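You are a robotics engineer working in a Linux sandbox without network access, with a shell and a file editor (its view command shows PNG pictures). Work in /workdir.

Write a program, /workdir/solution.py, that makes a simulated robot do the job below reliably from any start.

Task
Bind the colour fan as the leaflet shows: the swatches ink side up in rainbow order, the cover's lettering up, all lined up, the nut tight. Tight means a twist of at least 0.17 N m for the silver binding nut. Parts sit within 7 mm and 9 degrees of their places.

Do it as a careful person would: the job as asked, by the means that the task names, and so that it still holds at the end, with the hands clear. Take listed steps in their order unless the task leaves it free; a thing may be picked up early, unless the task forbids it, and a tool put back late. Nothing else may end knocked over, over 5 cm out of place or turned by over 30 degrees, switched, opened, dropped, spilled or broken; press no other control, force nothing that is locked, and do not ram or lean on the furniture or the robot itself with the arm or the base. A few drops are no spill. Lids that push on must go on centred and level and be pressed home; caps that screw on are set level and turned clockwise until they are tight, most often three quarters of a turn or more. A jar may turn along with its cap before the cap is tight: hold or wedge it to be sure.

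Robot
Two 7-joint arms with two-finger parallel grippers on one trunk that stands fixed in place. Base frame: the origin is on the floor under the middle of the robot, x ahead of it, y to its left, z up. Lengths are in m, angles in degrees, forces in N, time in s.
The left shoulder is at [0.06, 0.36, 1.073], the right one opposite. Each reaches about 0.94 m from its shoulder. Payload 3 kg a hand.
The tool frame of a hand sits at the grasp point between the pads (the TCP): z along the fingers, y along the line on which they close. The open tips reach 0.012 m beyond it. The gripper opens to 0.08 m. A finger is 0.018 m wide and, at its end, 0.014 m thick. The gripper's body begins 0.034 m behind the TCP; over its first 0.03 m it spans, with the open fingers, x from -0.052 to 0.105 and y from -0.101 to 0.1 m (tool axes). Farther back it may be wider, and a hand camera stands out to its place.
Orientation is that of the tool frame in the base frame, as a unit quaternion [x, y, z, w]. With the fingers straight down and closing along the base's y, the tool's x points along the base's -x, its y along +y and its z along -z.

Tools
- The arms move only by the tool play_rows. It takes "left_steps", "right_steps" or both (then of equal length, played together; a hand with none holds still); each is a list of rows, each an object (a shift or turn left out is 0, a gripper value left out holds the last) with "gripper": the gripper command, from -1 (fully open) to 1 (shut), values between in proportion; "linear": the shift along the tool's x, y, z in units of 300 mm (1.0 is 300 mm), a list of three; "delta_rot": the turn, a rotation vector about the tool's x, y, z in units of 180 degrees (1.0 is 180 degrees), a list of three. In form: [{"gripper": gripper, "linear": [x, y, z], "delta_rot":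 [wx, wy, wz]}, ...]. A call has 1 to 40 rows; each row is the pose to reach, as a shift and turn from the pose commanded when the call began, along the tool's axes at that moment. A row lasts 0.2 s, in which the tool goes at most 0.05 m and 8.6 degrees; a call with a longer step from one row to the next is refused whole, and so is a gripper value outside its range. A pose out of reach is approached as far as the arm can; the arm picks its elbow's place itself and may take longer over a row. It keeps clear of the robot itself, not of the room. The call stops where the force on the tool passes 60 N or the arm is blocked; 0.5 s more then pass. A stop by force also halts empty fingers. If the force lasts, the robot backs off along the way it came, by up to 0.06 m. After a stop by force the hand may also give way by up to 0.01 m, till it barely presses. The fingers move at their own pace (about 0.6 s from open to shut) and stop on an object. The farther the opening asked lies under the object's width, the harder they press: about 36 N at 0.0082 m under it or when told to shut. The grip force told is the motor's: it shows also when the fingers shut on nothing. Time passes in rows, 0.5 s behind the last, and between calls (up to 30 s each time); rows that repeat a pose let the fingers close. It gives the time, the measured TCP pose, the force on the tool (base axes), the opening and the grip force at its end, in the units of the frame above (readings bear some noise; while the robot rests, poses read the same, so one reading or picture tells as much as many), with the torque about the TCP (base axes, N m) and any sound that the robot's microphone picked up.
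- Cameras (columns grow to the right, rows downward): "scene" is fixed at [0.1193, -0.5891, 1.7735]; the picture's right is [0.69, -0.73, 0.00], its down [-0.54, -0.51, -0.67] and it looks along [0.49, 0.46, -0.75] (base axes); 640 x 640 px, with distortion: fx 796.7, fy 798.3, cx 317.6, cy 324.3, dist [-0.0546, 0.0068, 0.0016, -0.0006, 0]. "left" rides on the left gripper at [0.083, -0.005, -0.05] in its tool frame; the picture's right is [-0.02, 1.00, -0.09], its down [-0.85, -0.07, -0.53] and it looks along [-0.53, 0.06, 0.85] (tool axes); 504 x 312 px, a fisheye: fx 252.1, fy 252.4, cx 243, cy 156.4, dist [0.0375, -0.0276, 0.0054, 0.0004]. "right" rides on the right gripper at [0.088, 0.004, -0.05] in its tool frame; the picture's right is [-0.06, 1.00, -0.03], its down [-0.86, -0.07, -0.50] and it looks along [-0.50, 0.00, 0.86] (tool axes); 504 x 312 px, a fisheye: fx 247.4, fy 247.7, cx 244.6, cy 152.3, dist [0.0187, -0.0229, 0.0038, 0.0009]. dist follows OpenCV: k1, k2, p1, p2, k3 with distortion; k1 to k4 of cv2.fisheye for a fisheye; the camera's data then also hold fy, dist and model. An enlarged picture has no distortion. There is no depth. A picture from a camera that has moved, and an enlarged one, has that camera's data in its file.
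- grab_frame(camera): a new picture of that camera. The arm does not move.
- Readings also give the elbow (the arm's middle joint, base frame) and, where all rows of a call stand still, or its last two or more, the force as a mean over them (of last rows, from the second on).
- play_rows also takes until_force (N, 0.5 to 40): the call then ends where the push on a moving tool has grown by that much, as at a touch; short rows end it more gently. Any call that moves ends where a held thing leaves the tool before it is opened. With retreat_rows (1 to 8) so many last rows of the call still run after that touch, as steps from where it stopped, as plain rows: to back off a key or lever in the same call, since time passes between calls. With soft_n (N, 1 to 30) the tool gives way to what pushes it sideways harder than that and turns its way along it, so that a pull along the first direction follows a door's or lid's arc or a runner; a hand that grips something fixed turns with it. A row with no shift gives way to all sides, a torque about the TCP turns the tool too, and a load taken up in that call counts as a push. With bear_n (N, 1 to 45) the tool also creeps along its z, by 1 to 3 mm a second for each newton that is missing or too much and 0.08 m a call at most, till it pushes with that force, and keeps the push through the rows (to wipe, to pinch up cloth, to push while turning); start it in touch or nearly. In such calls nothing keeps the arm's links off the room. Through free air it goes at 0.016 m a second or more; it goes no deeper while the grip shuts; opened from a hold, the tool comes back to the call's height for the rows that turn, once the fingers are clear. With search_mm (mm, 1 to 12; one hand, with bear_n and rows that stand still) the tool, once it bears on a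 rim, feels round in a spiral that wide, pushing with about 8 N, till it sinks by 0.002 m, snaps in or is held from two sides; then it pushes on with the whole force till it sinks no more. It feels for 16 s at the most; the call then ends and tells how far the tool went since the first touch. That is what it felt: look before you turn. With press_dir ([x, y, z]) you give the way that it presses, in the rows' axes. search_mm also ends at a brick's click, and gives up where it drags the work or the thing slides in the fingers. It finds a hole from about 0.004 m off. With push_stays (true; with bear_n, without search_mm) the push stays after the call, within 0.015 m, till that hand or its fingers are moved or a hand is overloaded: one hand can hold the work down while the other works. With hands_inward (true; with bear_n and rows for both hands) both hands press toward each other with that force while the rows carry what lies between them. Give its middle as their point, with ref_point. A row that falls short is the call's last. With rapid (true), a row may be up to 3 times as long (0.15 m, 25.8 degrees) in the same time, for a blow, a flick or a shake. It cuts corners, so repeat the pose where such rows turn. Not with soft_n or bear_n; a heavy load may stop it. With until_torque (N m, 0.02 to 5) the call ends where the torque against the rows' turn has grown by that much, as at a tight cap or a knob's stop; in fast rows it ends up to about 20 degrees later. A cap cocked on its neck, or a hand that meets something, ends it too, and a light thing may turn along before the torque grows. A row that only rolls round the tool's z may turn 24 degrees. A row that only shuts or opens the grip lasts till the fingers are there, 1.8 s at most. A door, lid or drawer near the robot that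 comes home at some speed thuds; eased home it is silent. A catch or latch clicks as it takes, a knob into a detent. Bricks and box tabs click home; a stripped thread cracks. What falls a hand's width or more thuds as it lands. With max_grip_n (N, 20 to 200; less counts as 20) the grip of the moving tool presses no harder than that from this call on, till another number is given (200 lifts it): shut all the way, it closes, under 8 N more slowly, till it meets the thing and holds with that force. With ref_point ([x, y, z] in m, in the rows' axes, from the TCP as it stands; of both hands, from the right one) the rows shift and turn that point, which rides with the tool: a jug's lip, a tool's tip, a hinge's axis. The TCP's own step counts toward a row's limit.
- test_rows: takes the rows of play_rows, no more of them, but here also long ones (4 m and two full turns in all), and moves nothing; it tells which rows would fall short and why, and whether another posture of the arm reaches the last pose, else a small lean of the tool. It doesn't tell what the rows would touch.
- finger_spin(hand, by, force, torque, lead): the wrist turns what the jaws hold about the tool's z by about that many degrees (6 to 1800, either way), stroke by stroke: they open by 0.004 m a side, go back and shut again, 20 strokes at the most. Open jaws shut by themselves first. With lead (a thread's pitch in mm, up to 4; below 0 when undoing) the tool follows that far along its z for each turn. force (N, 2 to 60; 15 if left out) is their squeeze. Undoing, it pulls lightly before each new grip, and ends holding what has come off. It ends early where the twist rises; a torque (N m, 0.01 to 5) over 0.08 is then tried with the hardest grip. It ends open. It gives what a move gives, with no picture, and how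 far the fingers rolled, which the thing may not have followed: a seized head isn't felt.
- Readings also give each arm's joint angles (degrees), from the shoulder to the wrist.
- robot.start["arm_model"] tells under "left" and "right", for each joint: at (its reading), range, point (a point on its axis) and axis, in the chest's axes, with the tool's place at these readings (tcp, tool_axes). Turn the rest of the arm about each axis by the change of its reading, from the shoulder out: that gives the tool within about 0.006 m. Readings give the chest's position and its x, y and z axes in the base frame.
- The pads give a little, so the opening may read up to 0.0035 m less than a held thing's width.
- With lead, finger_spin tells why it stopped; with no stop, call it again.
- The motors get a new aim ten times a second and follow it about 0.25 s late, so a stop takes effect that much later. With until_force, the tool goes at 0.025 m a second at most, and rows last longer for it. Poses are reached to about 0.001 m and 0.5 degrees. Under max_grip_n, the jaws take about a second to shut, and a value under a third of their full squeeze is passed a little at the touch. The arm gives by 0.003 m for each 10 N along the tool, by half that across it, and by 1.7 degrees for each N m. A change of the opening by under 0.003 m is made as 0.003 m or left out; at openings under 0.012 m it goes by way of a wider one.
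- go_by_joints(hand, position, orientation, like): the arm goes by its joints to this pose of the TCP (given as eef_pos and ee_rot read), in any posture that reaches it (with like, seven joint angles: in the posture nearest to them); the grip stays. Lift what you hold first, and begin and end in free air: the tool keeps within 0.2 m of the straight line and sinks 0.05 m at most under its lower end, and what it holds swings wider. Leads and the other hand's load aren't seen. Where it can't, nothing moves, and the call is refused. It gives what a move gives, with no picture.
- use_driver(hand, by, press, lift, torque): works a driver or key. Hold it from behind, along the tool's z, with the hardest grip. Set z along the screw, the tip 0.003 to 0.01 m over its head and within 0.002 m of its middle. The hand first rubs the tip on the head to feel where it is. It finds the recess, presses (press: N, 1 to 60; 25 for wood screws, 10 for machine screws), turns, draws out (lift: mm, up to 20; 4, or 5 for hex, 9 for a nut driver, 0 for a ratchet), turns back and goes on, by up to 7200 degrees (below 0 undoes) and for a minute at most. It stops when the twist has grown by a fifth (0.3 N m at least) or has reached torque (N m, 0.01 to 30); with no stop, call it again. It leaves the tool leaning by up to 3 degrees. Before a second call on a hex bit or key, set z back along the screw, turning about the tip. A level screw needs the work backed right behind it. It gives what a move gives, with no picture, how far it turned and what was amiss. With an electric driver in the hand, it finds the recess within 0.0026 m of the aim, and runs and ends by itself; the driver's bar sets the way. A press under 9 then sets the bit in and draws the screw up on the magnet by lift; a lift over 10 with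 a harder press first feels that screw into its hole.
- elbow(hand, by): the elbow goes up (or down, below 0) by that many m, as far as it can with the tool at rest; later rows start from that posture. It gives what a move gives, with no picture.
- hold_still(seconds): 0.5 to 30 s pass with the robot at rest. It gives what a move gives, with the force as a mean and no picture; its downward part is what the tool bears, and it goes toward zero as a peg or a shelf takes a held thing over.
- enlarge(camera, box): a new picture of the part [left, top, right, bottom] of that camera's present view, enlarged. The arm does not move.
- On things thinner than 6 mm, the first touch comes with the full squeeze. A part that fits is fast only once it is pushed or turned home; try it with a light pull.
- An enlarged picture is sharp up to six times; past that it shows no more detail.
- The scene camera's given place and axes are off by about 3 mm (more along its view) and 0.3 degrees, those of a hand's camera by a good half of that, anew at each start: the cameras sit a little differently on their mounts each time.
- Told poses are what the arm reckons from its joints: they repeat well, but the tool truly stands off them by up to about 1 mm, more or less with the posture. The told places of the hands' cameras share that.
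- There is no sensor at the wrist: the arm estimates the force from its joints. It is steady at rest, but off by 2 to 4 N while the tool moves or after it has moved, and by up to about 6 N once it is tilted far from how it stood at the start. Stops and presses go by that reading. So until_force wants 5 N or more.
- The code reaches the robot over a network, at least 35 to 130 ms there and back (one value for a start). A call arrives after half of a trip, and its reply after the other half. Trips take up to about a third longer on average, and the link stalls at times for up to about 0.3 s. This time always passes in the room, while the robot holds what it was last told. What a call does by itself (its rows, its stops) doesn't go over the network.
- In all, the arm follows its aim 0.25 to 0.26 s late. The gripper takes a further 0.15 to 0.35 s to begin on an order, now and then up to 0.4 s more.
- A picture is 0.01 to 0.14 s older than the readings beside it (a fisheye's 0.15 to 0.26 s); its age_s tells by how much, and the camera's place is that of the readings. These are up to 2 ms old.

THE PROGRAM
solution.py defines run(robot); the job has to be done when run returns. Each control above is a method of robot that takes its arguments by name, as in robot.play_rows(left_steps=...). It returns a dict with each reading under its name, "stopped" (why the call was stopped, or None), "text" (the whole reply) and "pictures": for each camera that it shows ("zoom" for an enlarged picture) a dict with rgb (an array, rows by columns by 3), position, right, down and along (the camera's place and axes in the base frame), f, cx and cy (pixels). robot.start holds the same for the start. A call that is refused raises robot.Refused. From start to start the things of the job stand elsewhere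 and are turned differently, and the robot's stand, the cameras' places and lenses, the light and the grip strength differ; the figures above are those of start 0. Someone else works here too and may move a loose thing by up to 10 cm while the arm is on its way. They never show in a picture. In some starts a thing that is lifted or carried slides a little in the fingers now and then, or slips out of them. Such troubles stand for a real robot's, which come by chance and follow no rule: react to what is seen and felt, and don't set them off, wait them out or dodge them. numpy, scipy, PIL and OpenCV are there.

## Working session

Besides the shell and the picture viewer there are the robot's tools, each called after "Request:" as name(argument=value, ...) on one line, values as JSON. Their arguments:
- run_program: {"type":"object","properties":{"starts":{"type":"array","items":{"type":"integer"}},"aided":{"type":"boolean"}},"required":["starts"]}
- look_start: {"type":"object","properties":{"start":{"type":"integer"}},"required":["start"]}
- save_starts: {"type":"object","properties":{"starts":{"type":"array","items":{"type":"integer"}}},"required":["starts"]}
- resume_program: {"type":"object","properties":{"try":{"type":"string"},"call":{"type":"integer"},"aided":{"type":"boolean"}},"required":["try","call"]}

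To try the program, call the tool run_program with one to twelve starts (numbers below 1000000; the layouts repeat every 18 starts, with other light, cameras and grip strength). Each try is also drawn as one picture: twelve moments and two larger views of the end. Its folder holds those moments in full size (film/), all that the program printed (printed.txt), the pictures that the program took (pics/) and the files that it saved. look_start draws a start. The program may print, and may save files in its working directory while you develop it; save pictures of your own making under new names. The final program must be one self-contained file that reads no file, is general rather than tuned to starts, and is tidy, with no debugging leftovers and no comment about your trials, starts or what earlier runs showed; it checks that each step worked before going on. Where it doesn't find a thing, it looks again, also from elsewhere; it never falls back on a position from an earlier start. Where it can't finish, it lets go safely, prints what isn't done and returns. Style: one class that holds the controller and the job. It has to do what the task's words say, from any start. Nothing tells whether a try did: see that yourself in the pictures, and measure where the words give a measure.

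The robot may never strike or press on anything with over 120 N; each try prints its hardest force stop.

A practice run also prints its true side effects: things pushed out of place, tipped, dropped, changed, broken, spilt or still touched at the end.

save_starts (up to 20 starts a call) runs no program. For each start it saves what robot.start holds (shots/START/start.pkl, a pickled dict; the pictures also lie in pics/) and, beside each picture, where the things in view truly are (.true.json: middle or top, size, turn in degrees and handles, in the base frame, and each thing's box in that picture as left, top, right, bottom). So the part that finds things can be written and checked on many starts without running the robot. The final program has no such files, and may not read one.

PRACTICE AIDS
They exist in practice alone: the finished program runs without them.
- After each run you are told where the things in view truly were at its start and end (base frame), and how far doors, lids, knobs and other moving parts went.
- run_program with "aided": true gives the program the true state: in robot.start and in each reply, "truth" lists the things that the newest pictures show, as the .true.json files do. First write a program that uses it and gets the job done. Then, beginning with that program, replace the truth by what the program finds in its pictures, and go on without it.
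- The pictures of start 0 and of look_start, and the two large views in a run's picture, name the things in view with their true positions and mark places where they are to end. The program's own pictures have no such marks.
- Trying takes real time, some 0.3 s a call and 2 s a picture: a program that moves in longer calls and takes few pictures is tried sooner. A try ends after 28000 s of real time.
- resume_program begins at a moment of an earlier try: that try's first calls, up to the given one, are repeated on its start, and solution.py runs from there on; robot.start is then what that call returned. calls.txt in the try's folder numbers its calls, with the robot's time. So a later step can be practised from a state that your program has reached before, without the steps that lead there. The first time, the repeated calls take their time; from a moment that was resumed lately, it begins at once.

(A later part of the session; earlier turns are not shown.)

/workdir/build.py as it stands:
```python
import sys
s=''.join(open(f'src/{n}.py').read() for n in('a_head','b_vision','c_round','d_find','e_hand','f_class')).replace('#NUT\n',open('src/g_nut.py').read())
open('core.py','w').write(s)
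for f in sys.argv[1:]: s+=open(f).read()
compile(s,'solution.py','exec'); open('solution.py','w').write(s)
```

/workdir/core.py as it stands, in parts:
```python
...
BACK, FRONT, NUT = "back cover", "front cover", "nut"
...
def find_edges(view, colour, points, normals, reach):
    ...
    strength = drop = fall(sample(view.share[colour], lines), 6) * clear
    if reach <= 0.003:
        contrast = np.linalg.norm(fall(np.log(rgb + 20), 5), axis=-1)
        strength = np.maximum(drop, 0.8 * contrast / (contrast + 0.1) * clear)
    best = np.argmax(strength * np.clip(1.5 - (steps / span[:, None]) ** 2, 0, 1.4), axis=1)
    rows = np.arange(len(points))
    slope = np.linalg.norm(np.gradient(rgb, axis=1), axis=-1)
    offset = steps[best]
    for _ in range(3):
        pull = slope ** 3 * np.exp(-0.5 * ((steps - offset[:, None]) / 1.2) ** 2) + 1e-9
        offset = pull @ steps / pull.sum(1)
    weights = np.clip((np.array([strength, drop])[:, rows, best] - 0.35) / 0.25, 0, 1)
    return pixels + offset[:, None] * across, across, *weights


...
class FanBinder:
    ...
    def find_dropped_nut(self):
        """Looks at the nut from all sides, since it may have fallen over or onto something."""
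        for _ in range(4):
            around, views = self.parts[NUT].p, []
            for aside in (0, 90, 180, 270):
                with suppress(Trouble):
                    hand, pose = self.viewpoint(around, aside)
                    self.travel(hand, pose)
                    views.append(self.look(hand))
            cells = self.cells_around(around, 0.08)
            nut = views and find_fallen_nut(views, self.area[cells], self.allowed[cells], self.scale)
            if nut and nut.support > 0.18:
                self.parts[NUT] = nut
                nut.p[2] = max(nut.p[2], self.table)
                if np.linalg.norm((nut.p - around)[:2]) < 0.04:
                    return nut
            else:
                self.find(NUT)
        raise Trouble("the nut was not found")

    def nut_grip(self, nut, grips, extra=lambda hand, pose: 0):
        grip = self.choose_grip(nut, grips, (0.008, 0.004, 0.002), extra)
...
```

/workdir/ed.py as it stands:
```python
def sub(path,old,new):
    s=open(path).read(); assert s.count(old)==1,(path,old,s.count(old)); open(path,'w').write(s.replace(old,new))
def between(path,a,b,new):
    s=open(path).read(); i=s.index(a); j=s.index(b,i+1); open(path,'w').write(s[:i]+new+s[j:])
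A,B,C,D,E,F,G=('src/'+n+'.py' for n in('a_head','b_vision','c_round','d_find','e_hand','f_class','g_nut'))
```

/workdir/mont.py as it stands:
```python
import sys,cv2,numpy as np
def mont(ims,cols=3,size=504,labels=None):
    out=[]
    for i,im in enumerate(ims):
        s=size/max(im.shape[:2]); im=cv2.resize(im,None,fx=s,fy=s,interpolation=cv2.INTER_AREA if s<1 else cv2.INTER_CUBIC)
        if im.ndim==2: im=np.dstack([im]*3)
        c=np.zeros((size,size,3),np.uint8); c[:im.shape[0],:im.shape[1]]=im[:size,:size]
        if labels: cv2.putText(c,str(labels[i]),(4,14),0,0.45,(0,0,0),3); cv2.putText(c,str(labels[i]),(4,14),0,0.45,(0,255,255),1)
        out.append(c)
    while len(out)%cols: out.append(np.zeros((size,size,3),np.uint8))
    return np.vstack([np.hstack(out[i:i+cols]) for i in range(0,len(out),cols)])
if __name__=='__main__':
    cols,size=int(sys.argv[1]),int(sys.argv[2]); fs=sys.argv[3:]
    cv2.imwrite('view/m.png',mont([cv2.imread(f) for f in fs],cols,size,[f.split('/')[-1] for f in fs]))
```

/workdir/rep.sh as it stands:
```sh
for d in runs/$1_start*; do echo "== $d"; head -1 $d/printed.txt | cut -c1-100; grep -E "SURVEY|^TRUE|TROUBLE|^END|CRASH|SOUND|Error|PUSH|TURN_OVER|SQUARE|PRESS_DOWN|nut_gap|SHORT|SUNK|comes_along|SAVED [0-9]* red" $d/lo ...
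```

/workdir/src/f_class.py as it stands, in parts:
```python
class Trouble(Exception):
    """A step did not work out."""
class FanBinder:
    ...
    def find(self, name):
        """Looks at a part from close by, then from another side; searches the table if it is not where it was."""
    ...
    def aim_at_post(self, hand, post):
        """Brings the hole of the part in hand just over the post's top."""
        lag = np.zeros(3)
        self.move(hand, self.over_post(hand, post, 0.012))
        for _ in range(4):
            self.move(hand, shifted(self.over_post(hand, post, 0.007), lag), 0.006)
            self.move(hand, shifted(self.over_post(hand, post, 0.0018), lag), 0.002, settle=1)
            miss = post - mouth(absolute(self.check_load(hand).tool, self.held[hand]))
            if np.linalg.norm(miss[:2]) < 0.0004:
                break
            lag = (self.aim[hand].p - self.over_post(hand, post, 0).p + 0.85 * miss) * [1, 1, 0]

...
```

Request:
run_program(starts=[64,67,73], aided=true)

```text
start 64: the program ran to its end; ended at 571 s after 299 calls; force stops 0; side effects: none; picture: runs/045_start64/film.png
truly, at the start (base frame, m): fan back cover middle [0.748, 0.01, 0.767], turned -31.0 degrees; purple swatch middle [0.803, 0.202, 0.76], turned 156.0 degrees; blue swatch middle [0.767, -0.162, 0.76], turned 163.0 degrees; teal swatch middle [0.88, 0.413, 0.76], turned 171.0 degrees; green swatch middle [0.855, 0.35, 0.76], turned 158.0 degrees; yellow swatch middle [0.767, -0.229, 0.76], turned 170.0 degrees; orange swatch middle [0.755, -0.377, 0.76], turned -11.0 degrees; red swatch middle [0.763, -0.306, 0.76], turned 180.0 degrees; fan front cover middle [0.832, 0.273, 0.761], turned 170.0 degrees; silver binding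 nut middle [0.772, 0.13, 0.754], turned -36.0 degrees; drying rack middle [0.77, -0.271, 0.752], turned -94.0 degrees
truly, at the end (base frame, m): fan back cover middle [0.685, 0.008, 0.767], turned 70.0 degrees; purple swatch middle [0.685, 0.007, 0.755], turned 70.0 degrees; blue swatch middle [0.767, -0.162, 0.76], turned 163.0 degrees; teal swatch middle [0.88, 0.413, 0.76], turned 171.0 degrees; green swatch middle [0.855, 0.35, 0.76], turned 158.0 degrees; yellow swatch middle [0.767, -0.229, 0.76], turned 170.0 degrees; orange swatch middle [0.755, -0.377, 0.76], turned -11.0 degrees; red swatch middle [0.763, -0.306, 0.76], turned 180.0 degrees; fan front cover middle [0.832, 0.273, 0.761], turned 170.0 degrees; silver binding nut middle [0.641, 0.103, 0.754], turned 4.0 degrees; drying rack middle [0.77, -0.271, 0.752], turned -94.0 degrees; drying rack middle [0.845, 0.309, 0.752], turned -108.0 degrees; colour fan leaflet middle [1.055, -0.056, 0.881], turned -105.0 degrees

start 67: the program ran to its end; ended at 596 s after 300 calls; force stops 0; side effects: none; picture: runs/045_start67/film.png
truly, at the start (base frame, m): fan back cover middle [0.755, 0.019, 0.757], turned 41.0 degrees; purple swatch middle [0.778, 0.286, 0.751], turned -15.0 degrees; blue swatch middle [0.803, 0.439, 0.751], turned 173.0 degrees; teal swatch middle [0.773, -0.186, 0.751], turned 145.0 degrees; green swatch middle [0.806, -0.118, 0.751], turned 135.0 degrees; yellow swatch middle [0.736, -0.246, 0.751], turned 142.0 degrees; orange swatch middle [0.701, -0.322, 0.751], turned 171.0 degrees; red swatch middle [0.768, 0.208, 0.751], turned -172.0 degrees; fan front cover middle [0.789, 0.358, 0.752], turned 146.0 degrees; silver binding nut middle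 [0.672, 0.211, 0.744], turned -13.0 degrees; drying rack middle [0.791, 0.322, 0.743], turned -99.0 degrees; drying rack middle [0.757, -0.22, 0.743], turned -118.0 degrees
truly, at the end (base frame, m): fan back cover middle [0.685, 0.009, 0.757], turned 70.0 degrees; purple swatch middle [0.686, 0.009, 0.746], turned 70.0 degrees; blue swatch middle [0.803, 0.439, 0.751], turned 173.0 degrees; teal swatch middle [0.773, -0.186, 0.751], turned 145.0 degrees; green swatch middle [0.806, -0.118, 0.751], turned 135.0 degrees; yellow swatch middle [0.736, -0.246, 0.751], turned 142.0 degrees; orange swatch middle [0.701, -0.322, 0.751], turned 171.0 degrees; red swatch middle [0.768, 0.208, 0.751], turned -172.0 degrees; fan front cover middle [0.789, 0.358, 0.752], turned 146.0 degrees; silver binding nut middle [0.634, 0.09, 0.744], turned 3.0 degrees; drying rack middle [0.757, -0.22, 0.743], turned -118.0 degrees; colour fan leaflet middle [1.034, 0.033, 0.872], turned -78.0 degrees; drying rack middle [0.791, 0.322, 0.743], turned -99.0 degrees

start 73: the program ran to its end; ended at 592 s after 307 calls; force stops 0; side effects: none; picture: runs/045_start73/film.png
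truly, at the start (base frame, m): fan back cover middle [0.598, -0.113, 0.754], turned -64.0 degrees; purple swatch middle [0.715, -0.125, 0.746], turned -21.0 degrees; blue swatch middle [0.596, 0.393, 0.746], turned 19.0 degrees; teal swatch middle [0.663, 0.2, 0.733], turned 19.0 degrees; green swatch middle [0.731, -0.189, 0.746], turned -1.0 degrees; yellow swatch middle [0.618, 0.33, 0.746], turned 19.0 degrees; orange swatch middle [0.729, -0.256, 0.746], turned -1.0 degrees; red swatch middle [0.641, 0.267, 0.746], turned 20.0 degrees; fan front cover middle [0.732, -0.041, 0.747], turned -13.0 degrees; silver binding nut middle [0.611, -0.322, 0.74], turned -1.0 degrees; drying rack middle [0.602, 0.349, 0.738], turned -89.0 degrees; drying rack middle [0.716, -0.137, 0.738], turned -103.0 degrees
truly, at the end (base frame, m): fan back cover middle [0.585, -0.116, 0.754], turned -77.0 degrees; purple swatch middle [0.585, -0.117, 0.742], turned -77.0 degrees; blue swatch middle [0.596, 0.393, 0.746], turned 19.0 degrees; teal swatch middle [0.663, 0.2, 0.733], turned 19.0 degrees; green swatch middle [0.731, -0.189, 0.746], turned -1.0 degrees; yellow swatch middle [0.618, 0.33, 0.746], turned 19.0 degrees; orange swatch middle [0.729, -0.256, 0.746], turned -1.0 degrees; red swatch middle [0.641, 0.267, 0.746], turned 20.0 degrees; fan front cover middle [0.732, -0.041, 0.747], turned -13.0 degrees; silver binding nut middle [0.64, 0.036, 0.74], turned -73.0 degrees; drying rack middle [0.716, -0.137, 0.738], turned -103.0 degrees; colour fan leaflet middle [0.916, -0.074, 0.867], turned -88.0 degrees
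```

```bash
cd /workdir && for s in 64 67 73; do echo == $s; grep -E "KIND|find_dropped|find ->|RIGHT_NUT|TURN_OVER|PUSH|TROUBLE|CRASH|SOUND" runs/045_start$s/log.txt | grep -v "back cover" | sed 's/^ *//' | cut -c1-130 | head -22; done
```

```text
== 64
KIND flip
find -> <nut[771.2 130.8 744.3] h0.0 t0.0 sup=0.562> v10 true [0.772, 0.13, 0.754] 144.0 0
TURN_OVER left
find_dropped_nut -> <nut[630.1 90.4 760.9] h0.0 t0.0 sup=0.567> v16 true [0.63, 0.091, 0.754] -54.0 180
RIGHT_NUT <nut[630.1 90.4 760.9] h0.0 t0.0 sup=0.567>
TURN_OVER left
find_dropped_nut -> <nut[631.1 90.9 744.3] h0.0 t0.0 sup=0.257> v20 true [0.63, 0.091, 0.754] 143.0 0
KIND side
find_dropped_nut -> <nut[630.0 89.9 744.5] h0.0 t0.0 sup=0.264> v26 true [0.63, 0.09, 0.754] 143.0 0
find_dropped_nut -> <nut[644.4 92.9 756.4] h180.0 t90.0 sup=0.441> v30 true [0.636, 0.093, 0.757] 89.0 90
RIGHT_NUT <nut[644.4 92.9 756.4] h180.0 t90.0 sup=0.441>
find_dropped_nut -> <nut[639.4 100.6 744.3] h0.0 t0.0 sup=0.304> v34 true [0.639, 0.101, 0.754] -178.0 0
find -> <purple[802.4 201.9 761.6] h-24.4 t0.0 sup=1 mis=0.0135> v37 true [0.803, 0.202, 0.76] -24.0 0
TURN_OVER left
find -> <purple[622.5 -153.0 747.4] h119.9 t0.0 sup=1 mis=0.00584 fac=1> v40 true [0.622, -0.152, 0.746] 120.0 180
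find -> <purple[622.7 -153.1 747.4] h120.0 t0.0 sup=1 mis=0.00604 fac=1> v41 true [0.622, -0.152, 0.746] 120.0 180
TURN_OVER right
find -> <purple[684.3 152.8 747.4] h150.0 t0.0 sup=1 mis=0.00744> v44 true [0.685, 0.153, 0.746] 150.0 0
== 67
KIND flip
find -> <nut[671.0 212.8 734.9] h0.0 t0.0 sup=0.4> v10 true [0.672, 0.211, 0.744] 167.0 0
TURN_OVER left
find_dropped_nut -> <nut[628.5 90.3 750.5] h0.0 t0.0 sup=0.431> v16 true [0.629, 0.091, 0.744] -77.0 180
RIGHT_NUT <nut[628.5 90.3 750.5] h0.0 t0.0 sup=0.431>
TURN_OVER left
find_dropped_nut -> <nut[630.4 90.5 734.9] h0.0 t0.0 sup=0.286> v20 true [0.63, 0.091, 0.744] 166.0 0
KIND side
find_dropped_nut -> <nut[633.7 89.8 734.9] h0.0 t0.0 sup=0.274> v26 true [0.633, 0.09, 0.744] 166.0 0
find_dropped_nut -> <nut[643.3 87.4 747.1] h180.0 t90.0 sup=0.327> v30 true [0.636, 0.088, 0.748] 90.0 90
RIGHT_NUT <nut[643.3 87.4 747.1] h180.0 t90.0 sup=0.327>
find_dropped_nut -> <nut[630.6 91.5 734.9] h0.0 t0.0 sup=0.286> v34 true [0.63, 0.092, 0.744] -177.0 0
find -> <purple[777.2 286.1 752.0] h164.8 t0.0 sup=1 mis=0.00951> v37 true [0.778, 0.286, 0.751] 165.0 0
TURN_OVER left
find -> <purple[650.4 -153.3 737.7] h-120.0 t0.0 sup=1 mis=0.00937 fac=1> v40 true [0.65, -0.153, 0.737] -120.0 180
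find -> <purple[650.3 -153.2 737.7] h-120.1 t0.0 sup=1 mis=0.00775 fac=1> v41 true [0.65, -0.153, 0.737] -120.0 180
TURN_OVER right
find -> <purple[747.7 98.8 737.7] h150.2 t0.0 sup=0.992 mis=0.00311> v44 true [0.748, 0.099, 0.737] 150.0 0
== 73
KIND flip
find -> <nut[609.8 -322.6 732.2] h0.0 t0.0 sup=0.584> v10 true [0.611, -0.322, 0.74] 179.0 0
TURN_OVER right
find_dropped_nut -> <nut[639.5 35.7 747.4] h0.0 t0.0 sup=0.455> v16 true [0.64, 0.035, 0.74] 91.0 180
RIGHT_NUT <nut[639.5 35.7 747.4] h0.0 t0.0 sup=0.455>
TURN_OVER left
find_dropped_nut -> <nut[639.2 36.7 732.2] h0.0 t0.0 sup=0.235> v20 true [0.64, 0.037, 0.74] -1.0 0
KIND side
find_dropped_nut -> <nut[639.0 35.9 732.2] h0.0 t0.0 sup=0.23> v26 true [0.64, 0.036, 0.74] -1.0 0
find_dropped_nut -> <nut[636.1 37.2 747.3] h0.0 t0.0 sup=0.461> v30 true [0.637, 0.037, 0.74] -17.0 180
RIGHT_NUT <nut[636.1 37.2 747.3] h0.0 t0.0 sup=0.461>
TURN_OVER left
find_dropped_nut -> <nut[639.1 37.9 732.2] h0.0 t0.0 sup=0.23> v34 true [0.64, 0.037, 0.74] 107.0 0
find -> <purple[714.7 -126.8 749.5] h158.5 t0.0 sup=1 mis=0.00687> v37 true [0.715, -0.125, 0.746] 159.0 0
TURN_OVER right
find -> <purple[565.8 52.7 735.2] h-119.3 t0.0 sup=1 mis=0.00707 fac=1> v40 true [0.567, 0.052, 0.733] -119.0 180
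find -> <purple[565.9 52.8 735.2] h-119.4 t0.0 sup=1 mis=0.00642 fac=1> v41 true [0.567, 0.052, 0.733] -119.0 180
TURN_OVER left
find -> <purple[664.3 91.6 735.2] h-178.2 t0.0 sup=1 mis=0.0157> v44 true [0.666, 0.091, 0.733] -178.0 0
```

```bash
cd /workdir && python3 - <<'E'
from ed import *
sub(G,'''            else:
                self.find(NUT)
        raise Trouble("the nut was not found")
''','''            else:
                self.find(NUT)
        return self.find(NUT)
''')
sub(G,'''        for _ in range(4):
            around, views''','''        for _ in range(3):
            around, views''')
E
python3 build.py && python3 build.py dev.py && cp -r src src_v4
```

```text
(no output)
```

Request:
run_program(starts=[50,132,133,134,135,136,137,138,139,140,141,142], aided=true)

```text
start 50: the program ran to its end; ended at 544 s after 385 calls; force stops 0; side effects: none; picture: runs/046_start50/film.png
truly, at the start (base frame, m): fan back cover middle [0.729, 0.197, 0.754], turned -160.0 degrees; purple swatch middle [0.81, -0.093, 0.746], turned 5.0 degrees; blue swatch middle [0.73, 0.537, 0.732], turned 13.0 degrees; teal swatch middle [0.771, 0.318, 0.746], turned 18.0 degrees; green swatch middle [0.816, -0.164, 0.742], turned 4.0 degrees; yellow swatch middle [0.746, 0.467, 0.741], turned 13.0 degrees; orange swatch middle [0.821, -0.236, 0.732], turned 5.0 degrees; red swatch middle [0.761, 0.397, 0.746], turned 13.0 degrees; fan front cover middle [0.804, -0.022, 0.747], turned 5.0 degrees; silver binding nut middle [0.617, 0.393, 0.74], turned 94.0 degrees; drying rack middle [0.811, 0.443, 0.738], turned -106.0 degrees; drying rack middle [0.83, -0.089, 0.738], turned -41.0 degrees
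truly, at the end (base frame, m): fan back cover middle [0.658, 0.054, 0.754], turned 70.0 degrees; purple swatch middle [0.658, 0.053, 0.741], turned 70.0 degrees; blue swatch middle [0.658, 0.053, 0.744], turned 70.0 degrees; teal swatch middle [0.659, 0.053, 0.747], turned 70.0 degrees; green swatch middle [0.658, 0.054, 0.75], turned 69.0 degrees; yellow swatch middle [0.659, 0.054, 0.754], turned 69.0 degrees; orange swatch middle [0.658, 0.053, 0.757], turned 69.0 degrees; red swatch middle [0.701, 0.031, 0.732], turned 65.0 degrees; fan front cover middle [0.805, -0.022, 0.747], turned 5.0 degrees; silver binding nut middle [0.617, 0.393, 0.74], turned 94.0 degrees
Stopped because the red is not where it was. Not done: adding the red, adding the front cover, binding the fan with the nut.

start 132: the program ran to its end; ended at 867 s after 634 calls; force stops 0; side effects: none; picture: runs/046_start132/film.png
truly, at the start (base frame, m): fan back cover middle [0.72, -0.151, 0.758], turned -36.0 degrees; purple swatch middle [0.679, -0.307, 0.752], turned -22.0 degrees; blue swatch middle [0.774, 0.216, 0.747], turned 12.0 degrees; teal swatch middle [0.826, 0.031, 0.752], turned 18.0 degrees; green swatch middle [0.655, -0.367, 0.752], turned -22.0 degrees; yellow swatch middle [0.788, 0.152, 0.752], turned 12.0 degrees; orange swatch middle [0.63, -0.428, 0.752], turned -22.0 degrees; red swatch middle [0.802, 0.088, 0.752], turned 12.0 degrees; fan front cover middle [0.706, -0.24, 0.745], turned -22.0 degrees; silver binding nut middle [0.793, -0.339, 0.744], turned -82.0 degrees; drying rack middle [0.661, -0.383, 0.742], turned -112.0 degrees; drying rack middle [0.784, 0.11, 0.742], turned -50.0 degrees
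truly, at the end (base frame, m): fan back cover middle [0.638, -0.079, 0.758], turned -71.0 degrees; purple swatch middle [0.638, -0.079, 0.745], turned -71.0 degrees; blue swatch middle [0.638, -0.079, 0.748], turned -71.0 degrees; teal swatch middle [0.638, -0.079, 0.752], turned -71.0 degrees; green swatch middle [0.638, -0.079, 0.755], turned -71.0 degrees; yellow swatch middle [0.638, -0.079, 0.758], turned -71.0 degrees; orange swatch middle [0.638, -0.079, 0.761], turned -71.0 degrees; red swatch middle [0.637, -0.079, 0.764], turned -71.0 degrees; fan front cover middle [0.638, -0.079, 0.767], turned -71.0 degrees; silver binding nut middle [0.624, -0.037, 0.778], turned -20.0 degrees; drying rack middle [0.661, -0.382, 0.742], turned -112.0 degrees

start 133: the program ran to its end; ended at 834 s after 547 calls; force stops 0; side effects: none; picture: runs/046_start133/film.png
truly, at the start (base frame, m): fan back cover middle [0.766, 0.079, 0.756], turned 83.0 degrees; purple swatch middle [0.698, -0.171, 0.747], turned 15.0 degrees; blue swatch middle [0.685, 0.293, 0.741], turned -12.0 degrees; teal swatch middle [0.643, 0.098, 0.747], turned -12.0 degrees; green swatch middle [0.715, -0.236, 0.747], turned 15.0 degrees; yellow swatch middle [0.67, 0.228, 0.745], turned -13.0 degrees; orange swatch middle [0.716, -0.289, 0.747], turned 8.0 degrees; red swatch middle [0.657, 0.163, 0.747], turned -12.0 degrees; fan front cover middle [0.671, -0.113, 0.748], turned 13.0 degrees; silver binding nut middle [0.844, -0.067, 0.741], turned -168.0 degrees; drying rack middle [0.635, 0.184, 0.739], turned -70.0 degrees; drying rack middle [0.687, -0.204, 0.739], turned -63.0 degrees; colour fan leaflet middle [0.987, 0.052, 0.857], turned -92.0 degrees
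truly, at the end (base frame, m): fan back cover middle [0.593, 0.002, 0.756], turned -72.0 degrees; purple swatch middle [0.592, 0.002, 0.743], turned -72.0 degrees; blue swatch middle [0.592, 0.002, 0.746], turned -72.0 degrees; teal swatch middle [0.592, 0.002, 0.749], turned -72.0 degrees; green swatch middle [0.592, 0.002, 0.752], turned -72.0 degrees; yellow swatch middle [0.592, 0.002, 0.755], turned -72.0 degrees; orange swatch middle [0.592, 0.002, 0.759], turned -72.0 degrees; red swatch middle [0.592, 0.002, 0.762], turned -73.0 degrees; fan front cover middle [0.592, 0.002, 0.765], turned -73.0 degrees; silver binding nut middle [0.579, 0.046, 0.777], turned 162.0 degrees

start 134: the program ran to its end; ended at 757 s after 550 calls; force stops 0; side effects: none; picture: runs/046_start134/film.png
truly, at the start (base frame, m): fan back cover middle [0.635, 0.196, 0.76], turned -35.0 degrees; purple swatch middle [0.802, 0.298, 0.755], turned 168.0 degrees; blue swatch middle [0.763, 0.153, 0.755], turned 157.0 degrees; teal swatch middle [0.825, 0.369, 0.755], turned 165.0 degrees; green swatch middle [0.83, -0.269, 0.755], turned -168.0 degrees; yellow swatch middle [0.783, -0.042, 0.755], turned -171.0 degrees; orange swatch middle [0.815, -0.196, 0.755], turned 16.0 degrees; red swatch middle [0.779, 0.218, 0.755], turned -11.0 degrees; fan front cover middle [0.803, -0.123, 0.755], turned 172.0 degrees; silver binding nut middle [0.64, -0.315, 0.747], turned 98.0 degrees; drying rack middle [0.813, -0.156, 0.746], turned -79.0 degrees
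truly, at the end (base frame, m): fan back cover middle [0.623, 0.106, 0.76], turned 67.0 degrees; purple swatch middle [0.623, 0.106, 0.748], turned 67.0 degrees; blue swatch middle [0.623, 0.106, 0.751], turned 67.0 degrees; teal swatch middle [0.623, 0.106, 0.754], turned 67.0 degrees; green swatch middle [0.623, 0.106, 0.757], turned 67.0 degrees; yellow swatch middle [0.623, 0.106, 0.759], turned 67.0 degrees; orange swatch middle [0.623, 0.106, 0.762], turned 67.0 degrees; red swatch middle [0.624, 0.105, 0.765], turned 66.0 degrees; fan front cover middle [0.625, 0.105, 0.768], turned 65.0 degrees; silver binding nut middle [0.607, 0.067, 0.779], turned 15.0 degrees

start 135: the program ran to its end; ended at 790 s after 537 calls; force stops 0; side effects: none; picture: runs/046_start135/film.png
truly, at the start (base frame, m): fan back cover middle [0.684, 0.27, 0.772], turned -75.0 degrees; purple swatch middle [0.828, 0.167, 0.764], turned 2.0 degrees; blue swatch middle [0.825, 0.312, 0.764], turned 1.0 degrees; teal swatch middle [0.829, 0.105, 0.764], turned 1.0 degrees; green swatch middle [0.778, -0.246, 0.764], turned -1.0 degrees; yellow swatch middle [0.813, 0.224, 0.764], turned -5.0 degrees; orange swatch middle [0.788, -0.385, 0.759], turned 0.0 degrees; red swatch middle [0.803, -0.296, 0.764], turned -3.0 degrees; fan front cover middle [0.785, -0.177, 0.763], turned 1.0 degrees; silver binding nut middle [0.724, 0.059, 0.758], turned -61.0 degrees; drying rack middle [0.839, -0.31, 0.755], turned -71.0 degrees
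truly, at the end (base frame, m): fan back cover middle [0.64, 0.076, 0.772], turned 68.0 degrees; purple swatch middle [0.64, 0.076, 0.76], turned 69.0 degrees; blue swatch middle [0.64, 0.076, 0.763], turned 69.0 degrees; teal swatch middle [0.64, 0.076, 0.766], turned 69.0 degrees; green swatch middle [0.64, 0.077, 0.769], turned 69.0 degrees; yellow swatch middle [0.64, 0.077, 0.772], turned 69.0 degrees; orange swatch middle [0.64, 0.077, 0.775], turned 69.0 degrees; red swatch middle [0.64, 0.076, 0.778], turned 68.0 degrees; fan front cover middle [0.64, 0.076, 0.782], turned 68.0 degrees; silver binding nut middle [0.623, 0.033, 0.793], turned -117.0 degrees

start 136: the program ran to its end; ended at 860 s after 600 calls; force stops 0; side effects: none; picture: runs/046_start136/film.png
truly, at the start (base frame, m): fan back cover middle [0.748, 0.01, 0.767], turned -31.0 degrees; purple swatch middle [0.803, 0.202, 0.76], turned 156.0 degrees; blue swatch middle [0.767, -0.162, 0.76], turned 163.0 degrees; teal swatch middle [0.88, 0.413, 0.76], turned 171.0 degrees; green swatch middle [0.855, 0.35, 0.76], turned 158.0 degrees; yellow swatch middle [0.767, -0.229, 0.76], turned 170.0 degrees; orange swatch middle [0.755, -0.377, 0.76], turned -11.0 degrees; red swatch middle [0.763, -0.306, 0.76], turned 180.0 degrees; fan front cover middle [0.832, 0.273, 0.761], turned 170.0 degrees; silver binding nut middle [0.772, 0.13, 0.754], turned -36.0 degrees; drying rack middle [0.77, -0.271, 0.752], turned -94.0 degrees
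truly, at the end (base frame, m): fan back cover middle [0.682, 0.011, 0.767], turned 72.0 degrees; purple swatch middle [0.682, 0.011, 0.755], turned 72.0 degrees; blue swatch middle [0.682, 0.011, 0.758], turned 72.0 degrees; teal swatch middle [0.682, 0.011, 0.761], turned 72.0 degrees; green swatch middle [0.682, 0.01, 0.764], turned 72.0 degrees; yellow swatch middle [0.682, 0.011, 0.767], turned 72.0 degrees; orange swatch middle [0.682, 0.011, 0.77], turned 72.0 degrees; red swatch middle [0.682, 0.011, 0.773], turned 72.0 degrees; fan front cover middle [0.683, 0.011, 0.777], turned 72.0 degrees; silver binding nut middle [0.668, -0.032, 0.788], turned 178.0 degrees

start 137: the program ran to its end; ended at 797 s after 559 calls; force stops 0; side effects: none; picture: runs/046_start137/film.png
truly, at the start (base frame, m): fan back cover middle [0.625, 0.059, 0.771], turned -93.0 degrees; purple swatch middle [0.732, -0.076, 0.761], turned 4.0 degrees; blue swatch middle [0.811, 0.377, 0.759], turned -19.0 degrees; teal swatch middle [0.746, 0.182, 0.761], turned -19.0 degrees; green swatch middle [0.738, -0.144, 0.76], turned 4.0 degrees; yellow swatch middle [0.79, 0.312, 0.763], turned -18.0 degrees; orange swatch middle [0.743, -0.213, 0.759], turned 4.0 degrees; red swatch middle [0.768, 0.247, 0.763], turned -18.0 degrees; fan front cover middle [0.727, -0.004, 0.76], turned 5.0 degrees; silver binding nut middle [0.821, 0.099, 0.757], turned 134.0 degrees; drying rack middle [0.791, -0.139, 0.754], turned -80.0 degrees
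truly, at the end (base frame, m): fan back cover middle [0.637, 0.079, 0.771], turned 68.0 degrees; purple swatch middle [0.637, 0.079, 0.758], turned 68.0 degrees; blue swatch middle [0.638, 0.08, 0.761], turned 68.0 degrees; teal swatch middle [0.638, 0.08, 0.765], turned 68.0 degrees; green swatch middle [0.638, 0.08, 0.768], turned 68.0 degrees; yellow swatch middle [0.638, 0.079, 0.771], turned 68.0 degrees; orange swatch middle [0.638, 0.079, 0.774], turned 68.0 degrees; red swatch middle [0.638, 0.079, 0.777], turned 68.0 degrees; fan front cover middle [0.639, 0.079, 0.781], turned 67.0 degrees; silver binding nut middle [0.619, 0.035, 0.793], turned -89.0 degrees

start 138: the program ran to its end; ended at 718 s after 499 calls; force stops 0; side effects: none; picture: runs/046_start138/film.png
truly, at the start (base frame, m): fan back cover middle [0.633, -0.168, 0.759], turned 50.0 degrees; purple swatch middle [0.78, -0.211, 0.754], turned 15.0 degrees; blue swatch middle [0.655, 0.196, 0.754], turned -1.0 degrees; teal swatch middle [0.662, 0.269, 0.754], turned -176.0 degrees; green swatch middle [0.665, 0.343, 0.754], turned 1.0 degrees; yellow swatch middle [0.777, -0.275, 0.754], turned 7.0 degrees; orange swatch middle [0.769, -0.132, 0.754], turned 7.0 degrees; red swatch middle [0.774, -0.062, 0.754], turned 0.0 degrees; fan front cover middle [0.648, 0.126, 0.754], turned 10.0 degrees; silver binding nut middle [0.711, 0.061, 0.746], turned -147.0 degrees; drying rack middle [0.659, 0.233, 0.745], turned -97.0 degrees; drying rack middle [0.778, -0.17, 0.745], turned -87.0 degrees
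truly, at the end (base frame, m): fan back cover middle [0.603, -0.124, 0.758], turned -70.0 degrees; purple swatch middle [0.603, -0.125, 0.747], turned -70.0 degrees; blue swatch middle [0.603, -0.125, 0.75], turned -70.0 degrees; teal swatch middle [0.603, -0.124, 0.753], turned -70.0 degrees; green swatch middle [0.603, -0.124, 0.756], turned -70.0 degrees; yellow swatch middle [0.603, -0.124, 0.758], turned -70.0 degrees; orange swatch middle [0.603, -0.125, 0.761], turned -70.0 degrees; red swatch middle [0.603, -0.125, 0.764], turned -70.0 degrees; fan front cover middle [0.604, -0.124, 0.767], turned -70.0 degrees; silver binding nut middle [0.589, -0.084, 0.778], turned -13.0 degrees

start 139: the program ran to its end; ended at 1017 s after 769 calls; force stops 0; side effects: none; picture: runs/046_start139/film.png
truly, at the start (base frame, m): fan back cover middle [0.755, 0.019, 0.757], turned 41.0 degrees; purple swatch middle [0.778, 0.286, 0.751], turned -15.0 degrees; blue swatch middle [0.803, 0.439, 0.751], turned 173.0 degrees; teal swatch middle [0.773, -0.186, 0.751], turned 145.0 degrees; green swatch middle [0.806, -0.118, 0.751], turned 135.0 degrees; yellow swatch middle [0.736, -0.246, 0.751], turned 142.0 degrees; orange swatch middle [0.701, -0.322, 0.751], turned 171.0 degrees; red swatch middle [0.768, 0.208, 0.751], turned -172.0 degrees; fan front cover middle [0.789, 0.358, 0.752], turned 146.0 degrees; silver binding nut middle [0.672, 0.211, 0.744], turned -13.0 degrees; drying rack middle [0.757, -0.22, 0.743], turned -118.0 degrees; drying rack middle [0.791, 0.322, 0.743], turned -99.0 degrees
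truly, at the end (base frame, m): fan back cover middle [0.686, 0.009, 0.757], turned 72.0 degrees; purple swatch middle [0.686, 0.009, 0.746], turned 72.0 degrees; blue swatch middle [0.683, 0.01, 0.748], turned 75.0 degrees; teal swatch middle [0.683, 0.01, 0.751], turned 75.0 degrees; green swatch middle [0.683, 0.011, 0.754], turned 75.0 degrees; yellow swatch middle [0.686, 0.009, 0.756], turned 72.0 degrees; orange swatch middle [0.686, 0.009, 0.759], turned 72.0 degrees; red swatch middle [0.686, 0.009, 0.762], turned 71.0 degrees; fan front cover middle [0.686, 0.01, 0.765], turned 71.0 degrees; silver binding nut middle [0.672, 0.211, 0.744], turned -13.0 degrees; drying rack middle [0.759, -0.218, 0.743], turned -119.0 degrees; colour fan leaflet middle [1.034, 0.033, 0.872], turned -78.0 degrees; drying rack middle [0.792, 0.323, 0.743], turned -100.0 degrees
Stopped because the front cover was not found. Not done: binding the fan with the nut.

start 140: the program ran to its end; ended at 801 s after 574 calls; force stops 0; side effects: none; picture: runs/046_start140/film.png
truly, at the start (base frame, m): fan back cover middle [0.729, 0.197, 0.754], turned -160.0 degrees; purple swatch middle [0.81, -0.093, 0.746], turned 5.0 degrees; blue swatch middle [0.73, 0.537, 0.732], turned 13.0 degrees; teal swatch middle [0.771, 0.318, 0.746], turned 18.0 degrees; green swatch middle [0.816, -0.165, 0.742], turned 4.0 degrees; yellow swatch middle [0.746, 0.467, 0.741], turned 13.0 degrees; orange swatch middle [0.821, -0.236, 0.732], turned 5.0 degrees; red swatch middle [0.761, 0.397, 0.746], turned 13.0 degrees; fan front cover middle [0.804, -0.022, 0.747], turned 5.0 degrees; silver binding nut middle [0.617, 0.393, 0.74], turned 94.0 degrees; drying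 rack middle [0.83, -0.089, 0.738], turned -41.0 degrees
truly, at the end (base frame, m): fan back cover middle [0.658, 0.053, 0.754], turned 69.0 degrees; purple swatch middle [0.658, 0.052, 0.741], turned 70.0 degrees; blue swatch middle [0.658, 0.052, 0.744], turned 70.0 degrees; teal swatch middle [0.658, 0.052, 0.747], turned 70.0 degrees; green swatch middle [0.658, 0.052, 0.75], turned 70.0 degrees; yellow swatch middle [0.658, 0.052, 0.753], turned 70.0 degrees; orange swatch middle [0.658, 0.052, 0.757], turned 70.0 degrees; red swatch middle [0.658, 0.052, 0.76], turned 70.0 degrees; fan front cover middle [0.658, 0.052, 0.763], turned 70.0 degrees; silver binding nut middle [0.642, 0.01, 0.774], turned -80.0 degrees

start 141: the program ran to its end; ended at 592 s after 408 calls; force stops 0; side effects: sf back on the floor; sf purple on the floor; sf blue on the floor; sf teal on the floor; sf green on the floor; sf yellow on the floor; picture: runs/046_start141/film.png
truly, at the start (base frame, m): fan back cover middle [0.682, 0.282, 0.765], turned -84.0 degrees; purple swatch middle [0.791, -0.034, 0.756], turned -3.0 degrees; blue swatch middle [0.82, 0.395, 0.756], turned 7.0 degrees; teal swatch middle [0.84, 0.198, 0.75], turned 18.0 degrees; green swatch middle [0.788, -0.104, 0.756], turned -3.0 degrees; yellow swatch middle [0.823, 0.314, 0.756], turned 6.0 degrees; orange swatch middle [0.784, -0.173, 0.756], turned -3.0 degrees; red swatch middle [0.837, 0.257, 0.753], turned 6.0 degrees; fan front cover middle [0.794, 0.035, 0.756], turned -3.0 degrees; silver binding nut middle [0.874, 0.102, 0.751], turned -68.0 degrees; drying rack middle [0.769, -0.076, 0.748], turned -84.0 degrees; drying rack middle [0.845, 0.337, 0.748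], turned -55.0 degrees
truly, at the end (base frame, m): fan back cover middle [0.616, 0.175, 0.023], turned -71.0 degrees; purple swatch middle [0.603, 0.173, 0.026], turned -87.0 degrees; blue swatch middle [0.596, 0.17, 0.026], turned -85.0 degrees; teal swatch middle [0.591, 0.169, 0.026], turned -86.0 degrees; green swatch middle [0.589, 0.146, 0.006], turned -102.0 degrees; yellow swatch middle [0.593, 0.087, 0.003], turned -99.0 degrees; orange swatch middle [0.678, 0.055, 0.743], turned -84.0 degrees; red swatch middle [0.837, 0.252, 0.753], turned 3.0 degrees; fan front cover middle [0.797, 0.035, 0.756], turned -4.0 degrees; silver binding nut middle [0.874, 0.102, 0.751], turned -68.0 degrees; drying rack middle [0.769, -0.076, 0.748], turned -84.0 degrees; drying rack middle [0.846, 0.332, 0.748], turned -54.0 degrees; colour fan leaflet middle [1.095, 0.189, 0.866], turned -80.0 degrees
Stopped because the fingers cannot get at the orange. Not done: adding the orange, adding the red, adding the front cover, binding the fan with the nut.

start 142: the program ran to its end; ended at 182 s after 138 calls; force stops 0; side effects: none; picture: runs/046_start142/film.png
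truly, at the start (base frame, m): fan back cover middle [0.77, -0.087, 0.767], turned 62.0 degrees; purple swatch middle [0.766, 0.201, 0.759], turned 13.0 degrees; blue swatch middle [0.761, 0.271, 0.754], turned 11.0 degrees; teal swatch middle [0.805, 0.063, 0.757], turned 11.0 degrees; green swatch middle [0.78, 0.113, 0.759], turned 12.0 degrees; yellow swatch middle [0.713, -0.315, 0.759], turned 32.0 degrees; orange swatch middle [0.782, -0.437, 0.759], turned 25.0 degrees; red swatch middle [0.767, -0.361, 0.759], turned 14.0 degrees; fan front cover middle [0.691, -0.242, 0.746], turned 26.0 degrees; silver binding nut middle [0.615, -0.064, 0.754], turned -150.0 degrees; drying rack middle [0.788, 0.144, 0.751], turned -43.0 degrees; drying rack middle [0.773, -0.386, 0.751], turned -61.0 degrees
truly, at the end (base frame, m): fan back cover middle [0.686, -0.008, 0.767], turned -70.0 degrees; purple swatch middle [0.687, -0.007, 0.755], turned -70.0 degrees; blue swatch middle [0.684, -0.008, 0.758], turned -72.0 degrees; teal swatch middle [0.808, 0.065, 0.755], turned 11.0 degrees; green swatch middle [0.785, 0.117, 0.759], turned 15.0 degrees; yellow swatch middle [0.713, -0.315, 0.759], turned 32.0 degrees; orange swatch middle [0.782, -0.437, 0.759], turned 25.0 degrees; red swatch middle [0.767, -0.361, 0.759], turned 14.0 degrees; fan front cover middle [0.691, -0.242, 0.746], turned 26.0 degrees; silver binding nut middle [0.615, -0.064, 0.754], turned -150.0 degrees; drying rack middle [0.796, 0.15, 0.751], turned -35.0 degrees; colour fan leaflet middle [1.015, -0.15, 0.885], turned -99.0 degrees; drying rack middle [0.773, -0.386, 0.751], turned -61.0 degrees
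```

```bash
cd /workdir && bash rep.sh 046 18
```

```text
== runs/046_start132
SURVEY 0.7351 1.0137  []|TRUE 0.735 1.0166|TROUBLE thread the yellow slipped out of the fingers # 220 v 52|PUSH <yellow[688.7 -69.3 738.2] h112.2 t0.0 sup=0.902 mis=0.0005>|TROUBLE thread the red slipped out of the fingers # 320 v 77|SAVED 373 red 1.021|PUSH <front cover[705.2 -239.2 747.2] h157.7 t22.3 sup=0.976>|SUNK [2.7]|nut_gap -> 0.0002 v113 |END 866.8 2353 26 front cover| putdowns 3 sights 9
== runs/046_start133
SURVEY 0.732 1.0665  []|TRUE 0.732 1.0666|TROUBLE take the blue is not where it was # 87 v 20|PUSH <green[713.8 -236.5 749.5] h-165.3 t0.0 sup=0.999 mis=0.0151>|SAVED 315 red 1.066|SUNK [2.0]|nut_gap -> 0.0002 v103 |END 834.2 2111 28 front cover| putdowns 3 sights 9
== runs/046_start134
SURVEY 0.7384 0.9382  []|TRUE 0.738 0.9500|SAVED 308 red 0.954|SUNK [3.4]|nut_gap -> 0.0002 v101 |END 757.5 2106 21 front cover| putdowns 1 sights 10
== runs/046_start135
SURVEY 0.7488 1.0330  []|TRUE 0.749 1.05|SAVED 346 red 1.056|SUNK [4.4]|nut_gap -> -6.875e-05 v104 |END 789.8 1911 24 front cover| putdowns 4 sights 9
== runs/046_start136
SURVEY 0.7447 1.0222  []|TRUE 0.744 1.0250|#57 play_rows left [754.8 82.1 834.5] y-40.5 t0.3 F[1.0, -0.2, -0.2] Mz-0.17 w0.0285 g0.0 J29 @102.7 stopped i|TROUBLE thread the purple slipped out of the fingers # 57 v 12|TROUBLE thread the purple slipped out of the fingers # 73 v 16|TROUBLE thread the teal slipped out of the fingers # 170 v 39|SAVED 347 red 1.041|SUNK [3.0]|nut_gap -> -0.0004 v111 |END 860.2 2252 25 front cover| putdowns 2 sights 10
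== runs/046_start137
SURVEY 0.7463 1.0747  []|TRUE 0.747 1.0833|TROUBLE take the purple is not where it was # 50 v 11|TROUBLE take the purple is not where it was # 57 v 13|TROUBLE take the teal is not where it was # 137 v 35|TROUBLE take the teal is not where it was # 144 v 37|SAVED 318 red 1.079|TROUBLE take the nut is not where it was # 360 v 93|SUNK [3.8]|nut_gap -> 0.0003 v114 |END 797.1 1765 27 front cover| putdowns 2 sights 9
== runs/046_start138
SURVEY 0.7376 0.9594  []|TRUE 0.737 0.9583|SAVED 290 red 0.951|TROUBLE take the nut is not where it was # 338 v 88|SUNK [4.3]|nut_gap -> 0.0012 v104 |END 718.4 1941 22 front cover| putdowns 1 sights 10
== runs/046_start139
Stopped because the front cover was not found. Not done: binding the fan with the nut.
SURVEY 0.7363 0.9317  []|TRUE 0.736 0.9333|SAVED 284 red 0.934|TROUBLE thread the front cover slipped out of the fingers # 298 v 75|TROUBLE find the front cover was not found # 385 v 107|TROUBLE find the front cover was not found # 440 v 130|TROUBLE find the front cover was not found # 495 v 153|TROUBLE find the front cover was not found # 550 v 176|TROUBLE find the front cover was not found # 605 v 199|TROUBLE find the front cover was not found # 659 v 222|TROUBLE find the front cover was not found # 715 v 245|TROUBLE find the front cover was not found # 769 v 268|CRASH Traceback (most recent call last):|if s.reading['clock']-s.t0>1150 or s.troubles>7: raise SystemError('cut off')|SystemError: cut off|END 1016.8 916 37 front cover| putdowns 1 sights 8
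== runs/046_start140
SURVEY 0.731 1.0271  []|TRUE 0.73 1.0333|SAVED 288 red 1.031|SUNK [2.7]|nut_gap -> 0.0005 v100 |END 801.3 2442 22 front cover| putdowns 2 sights 9
== runs/046_start141
Stopped because the fingers cannot get at the orange. Not done: adding the orange, adding the red, a
SURVEY 0.7418 1.0638  []|TRUE 0.741 1.0666|TROUBLE thread the purple slipped out of the fingers # 78 v 15|TROUBLE thread the teal has slid in the fingers # 185 v 42|TROUBLE put_down the yellow slipped out of the fingers # 290 v 68|TROUBLE check_load the orange does not lie in the hand as it should # 349 v 85|TROUBLE thread the orange slipped out of the fingers # 373 v 89|PUSH <orange[712.6 60.5 757.3] h95.4 t32.2 sup=0.878>|#384 play_rows left [704.6 59.9 772.2] y6.0 t0.3 F[0.6, -0.1, 2.2] Mz0.12 w0.0 g23.8 J7 @565.0  SOUND thud, th|PUSH <orange[678.1 56.6 745.0] h95.6 t0.0 sup=1 mis=0.0105>|TROUBLE push the fingers cannot get at the orange # 388 v 92|PUSH <orange[678.0 56.8 745.0] h95.5 t0.0 sup=0.998 mis=0.0119>|TROUBLE push the fingers cannot get at the orange # 392 v 94|PUSH <orange[677.9 56.6 745.0] h95.5 t0.0 sup=0.999 mis=0.0121>|TROUBLE push the fingers cannot get at the orange # 396 v 96|PUSH <orange[677.8 56.9 745.0] h95.5 t0.0 sup=0.999 mis=0.0125>|TROUBLE push the fingers cannot get at the orange # 400 v 98|PUSH <orange[677.7 56.9 745.0] h95.5 t0.0 sup=0.999 mis=0.0126>| putdowns 6 sights 5
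== runs/046_start142
SURVEY 0.7447 1.0261  []|TRUE 0.744 1.0333|TROUBLE take the back cover is not where it was # 29 v 8|PUSH <teal[806.4 63.9 758.9] h-168.1 t11.3 sup=1>|TROUBLE push the fingers cannot get at the teal # 126 v 33|PUSH <teal[804.8 64.0 758.9] h-168.1 t11.3 sup=1>|TROUBLE push the fingers cannot get at the teal # 128 v 34|PUSH <teal[804.8 64.0 758.9] h-168.1 t11.3 sup=1>|TROUBLE push the fingers cannot get at the teal # 130 v 35|PUSH <teal[804.8 63.8 758.9] h-168.1 t11.2 sup=1>|TROUBLE push the fingers cannot get at the teal # 132 v 36|PUSH <teal[804.9 63.8 758.9] h-168.1 t11.3 sup=1>|TROUBLE push the fingers cannot get at the teal # 134 v 37|PUSH <teal[804.8 63.8 759.0] h-168.1 t11.2 sup=1>|TROUBLE push the fingers cannot get at the teal # 136 v 38|PUSH <teal[804.7 64.1 758.9] h-168.1 t11.2 sup=1>|TROUBLE push the fingers cannot get at the teal # 138 v 39|CRASH Traceback (most recent call last):| putdowns 1 sights 2
== runs/046_start50
Stopped because the red is not where it was. Not done: adding the red, adding the front cover, bindi
SURVEY 0.731 1.0268  []|TRUE 0.73 1.0333|TROUBLE thread the blue slipped out of the fingers # 90 v 20|TROUBLE thread the yellow slipped out of the fingers # 226 v 54|TROUBLE thread the red slipped out of the fingers # 316 v 78|TROUBLE take the red is not where it was # 324 v 81|TROUBLE take the red is not where it was # 333 v 84|TROUBLE take the red is not where it was # 342 v 87|TROUBLE take the fingers did not get beside the red # 355 v 90|TROUBLE take the red is not where it was # 364 v 93|TROUBLE take the red is not where it was # 373 v 96|TROUBLE take the red is not where it was # 382 v 99|END 543.8 525 24 orange| putdowns 2 sights 6
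```

```bash
cd /workdir && cat lg.sh; grep -vE "^ *#" runs/046_start141/log.txt | sed 's/^ *//' | cut -c1-175 | sed -n '3,10p'; echo ...; grep -n "ADD_PLATE yellow" runs/046_start141/log.txt | head -1; awk '/ADD_PLATE yellow/{f=1} f' runs/046_start141/log.txt | grep -vE "^ *#" | sed 's/^ *//' | cut -c1-165 | grep -E "find|choose|TROUBLE|PUSH|sight_post|PUT|ADD" | head -42
```

```text
# lg.sh RUNDIR FROM TO : compact log between two calls
sed -n "/#$2 /,/#$3 /p" runs/$1/log.txt | sed 's/play_rows //; s/ Mz[^ ]*//; s/stopped in row \([0-9]*\) ([a-z ]*): the/STOP\1/; s/^ *//' | cut -c1-${4:-135}
SAVED 24 back cover 1.064
PLACE_STACK
find -> <back cover[681.4 283.3 750.3] h96.3 t0.0 sup=0.973 mis=0.00502> v7 true [0.682, 0.282, 0.765] 96.0 0
choose_spot -> <back cover[667.0 54.0 750.3] h103.0 t0.0> v7 
choose_grip -> <[46.8 0.0 38.6] h0.0 t0.0 cos=0.73 ope=0.0245 left> v7 
TAKE <back cover[681.4 283.3 750.3] h96.3 t0.0 sup=0.973 mis=0.00502> <[46.8 0.0 38.6] h0.0 t0.0 cos=0.73 ope=0.0245 left>
take -> left v8 
PUT_DOWN left <back cover[667.0 54.0 750.3] h103.0 t0.0>
...
341:ADD_PLATE yellow
ADD_PLATE yellow
find -> <yellow[822.7 313.1 759.3] h-174.8 t0.0 sup=1 mis=0.0208> v66 true [0.824, 0.312, 0.756] -175.0 0
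choose_grip -> <[50.9 0.0 4.0] h0.0 t0.0 cos=5.5 ope=0.0509 left> v66 
PUT_DOWN left
choose_spot -> <yellow[685.0 315.0 745.0] h125.5 t0.0> v68 
TROUBLE put_down the yellow slipped out of the fingers # 290 v 68
ADD_PLATE yellow
find -> <yellow[720.5 319.1 745.0] h145.9 t0.0 sup=1 mis=0.00988> v69 true [0.721, 0.318, 0.743] 146.0 0
find -> <yellow[720.6 318.9 745.0] h145.9 t0.0 sup=1 mis=0.0104> v70 true [0.721, 0.318, 0.743] 146.0 0
choose_grip -> <[-6.4 0.0 4.0] h0.0 t0.0 cos=1.96 ope=0.0509 left> v70 
sight_post -> [657.7 100.9 788.5] v74 <green[667.7 53.9 762.9] h101.8 t0.0 sup=0.94 mis=0.0267>[658.1 100.2 762.9]
ADD_PLATE orange
find -> <orange[782.5 -172.1 759.3] h177.4 t0.0 sup=1 mis=0.0216> v81 true [0.784, -0.173, 0.756] 177.0 0
choose_grip -> <[6.4 0.0 4.0] h0.0 t0.0 cos=1.22 ope=0.0509 right> v81 
TROUBLE check_load the orange does not lie in the hand as it should # 349 v 85
PUT_DOWN right
choose_spot -> <orange[784.0 -270.0 745.0] h161.7 t0.0> v85 
ADD_PLATE orange
find -> <orange[783.7 -270.1 745.0] h161.7 t0.0 sup=0.999 mis=0.0122> v86 true [0.784, -0.272, 0.743] 162.0 0
find -> <orange[783.7 -270.2 745.0] h161.7 t0.0 sup=0.999 mis=0.013> v87 true [0.784, -0.272, 0.743] 162.0 0
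choose_grip -> <[-6.4 0.0 4.0] h0.0 t0.0 cos=2.02 ope=0.0509 right> v87 
TROUBLE thread the orange slipped out of the fingers # 373 v 89
ADD_PLATE orange
find -> <orange[712.7 60.3 757.0] h95.6 t32.0 sup=0.831> v90 true [0.715, 0.058, 0.754] 96.0 32
find -> <orange[712.6 60.5 757.3] h95.4 t32.2 sup=0.878> v91 true [0.715, 0.058, 0.754] 96.0 32
PUSH <orange[712.6 60.5 757.3] h95.4 t32.2 sup=0.878>
choose_grip -> <[0.1 -36.3 -4.6] h90.6 t32.2 cos=31.2 left way[-34.8 -3.6 -0.0]> v91 
find -> <orange[678.1 56.6 745.0] h95.6 t0.0 sup=1 mis=0.0105> v92 true [0.678, 0.055, 0.743] 96.0 0
PUSH <orange[678.1 56.6 745.0] h95.6 t0.0 sup=1 mis=0.0105>
TROUBLE push the fingers cannot get at the orange # 388 v 92
ADD_PLATE orange
find -> <orange[677.9 56.9 745.0] h95.5 t0.0 sup=0.998 mis=0.0124> v93 true [0.678, 0.055, 0.743] 96.0 0
find -> <orange[678.0 56.8 745.0] h95.5 t0.0 sup=0.998 mis=0.0119> v94 true [0.678, 0.055, 0.743] 96.0 0
PUSH <orange[678.0 56.8 745.0] h95.5 t0.0 sup=0.998 mis=0.0119>
TROUBLE push the fingers cannot get at the orange # 392 v 94
ADD_PLATE orange
find -> <orange[678.0 56.6 745.0] h95.5 t0.0 sup=0.999 mis=0.0118> v95 true [0.678, 0.055, 0.743] 96.0 0
find -> <orange[677.9 56.6 745.0] h95.5 t0.0 sup=0.999 mis=0.0121> v96 true [0.678, 0.055, 0.743] 96.0 0
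PUSH <orange[677.9 56.6 745.0] h95.5 t0.0 sup=0.999 mis=0.0121>
TROUBLE push the fingers cannot get at the orange # 396 v 96
ADD_PLATE orange
find -> <orange[677.9 56.6 745.0] h95.5 t0.0 sup=0.998 mis=0.0121> v97 true [0.678, 0.055, 0.743] 96.0 0
```

```bash
cd /workdir && python3 mont.py 3 420 runs/046_start141/v{001,085,088,090,091}.jpg runs/046_start141/v004.jpg
```

```text
(no output)
```

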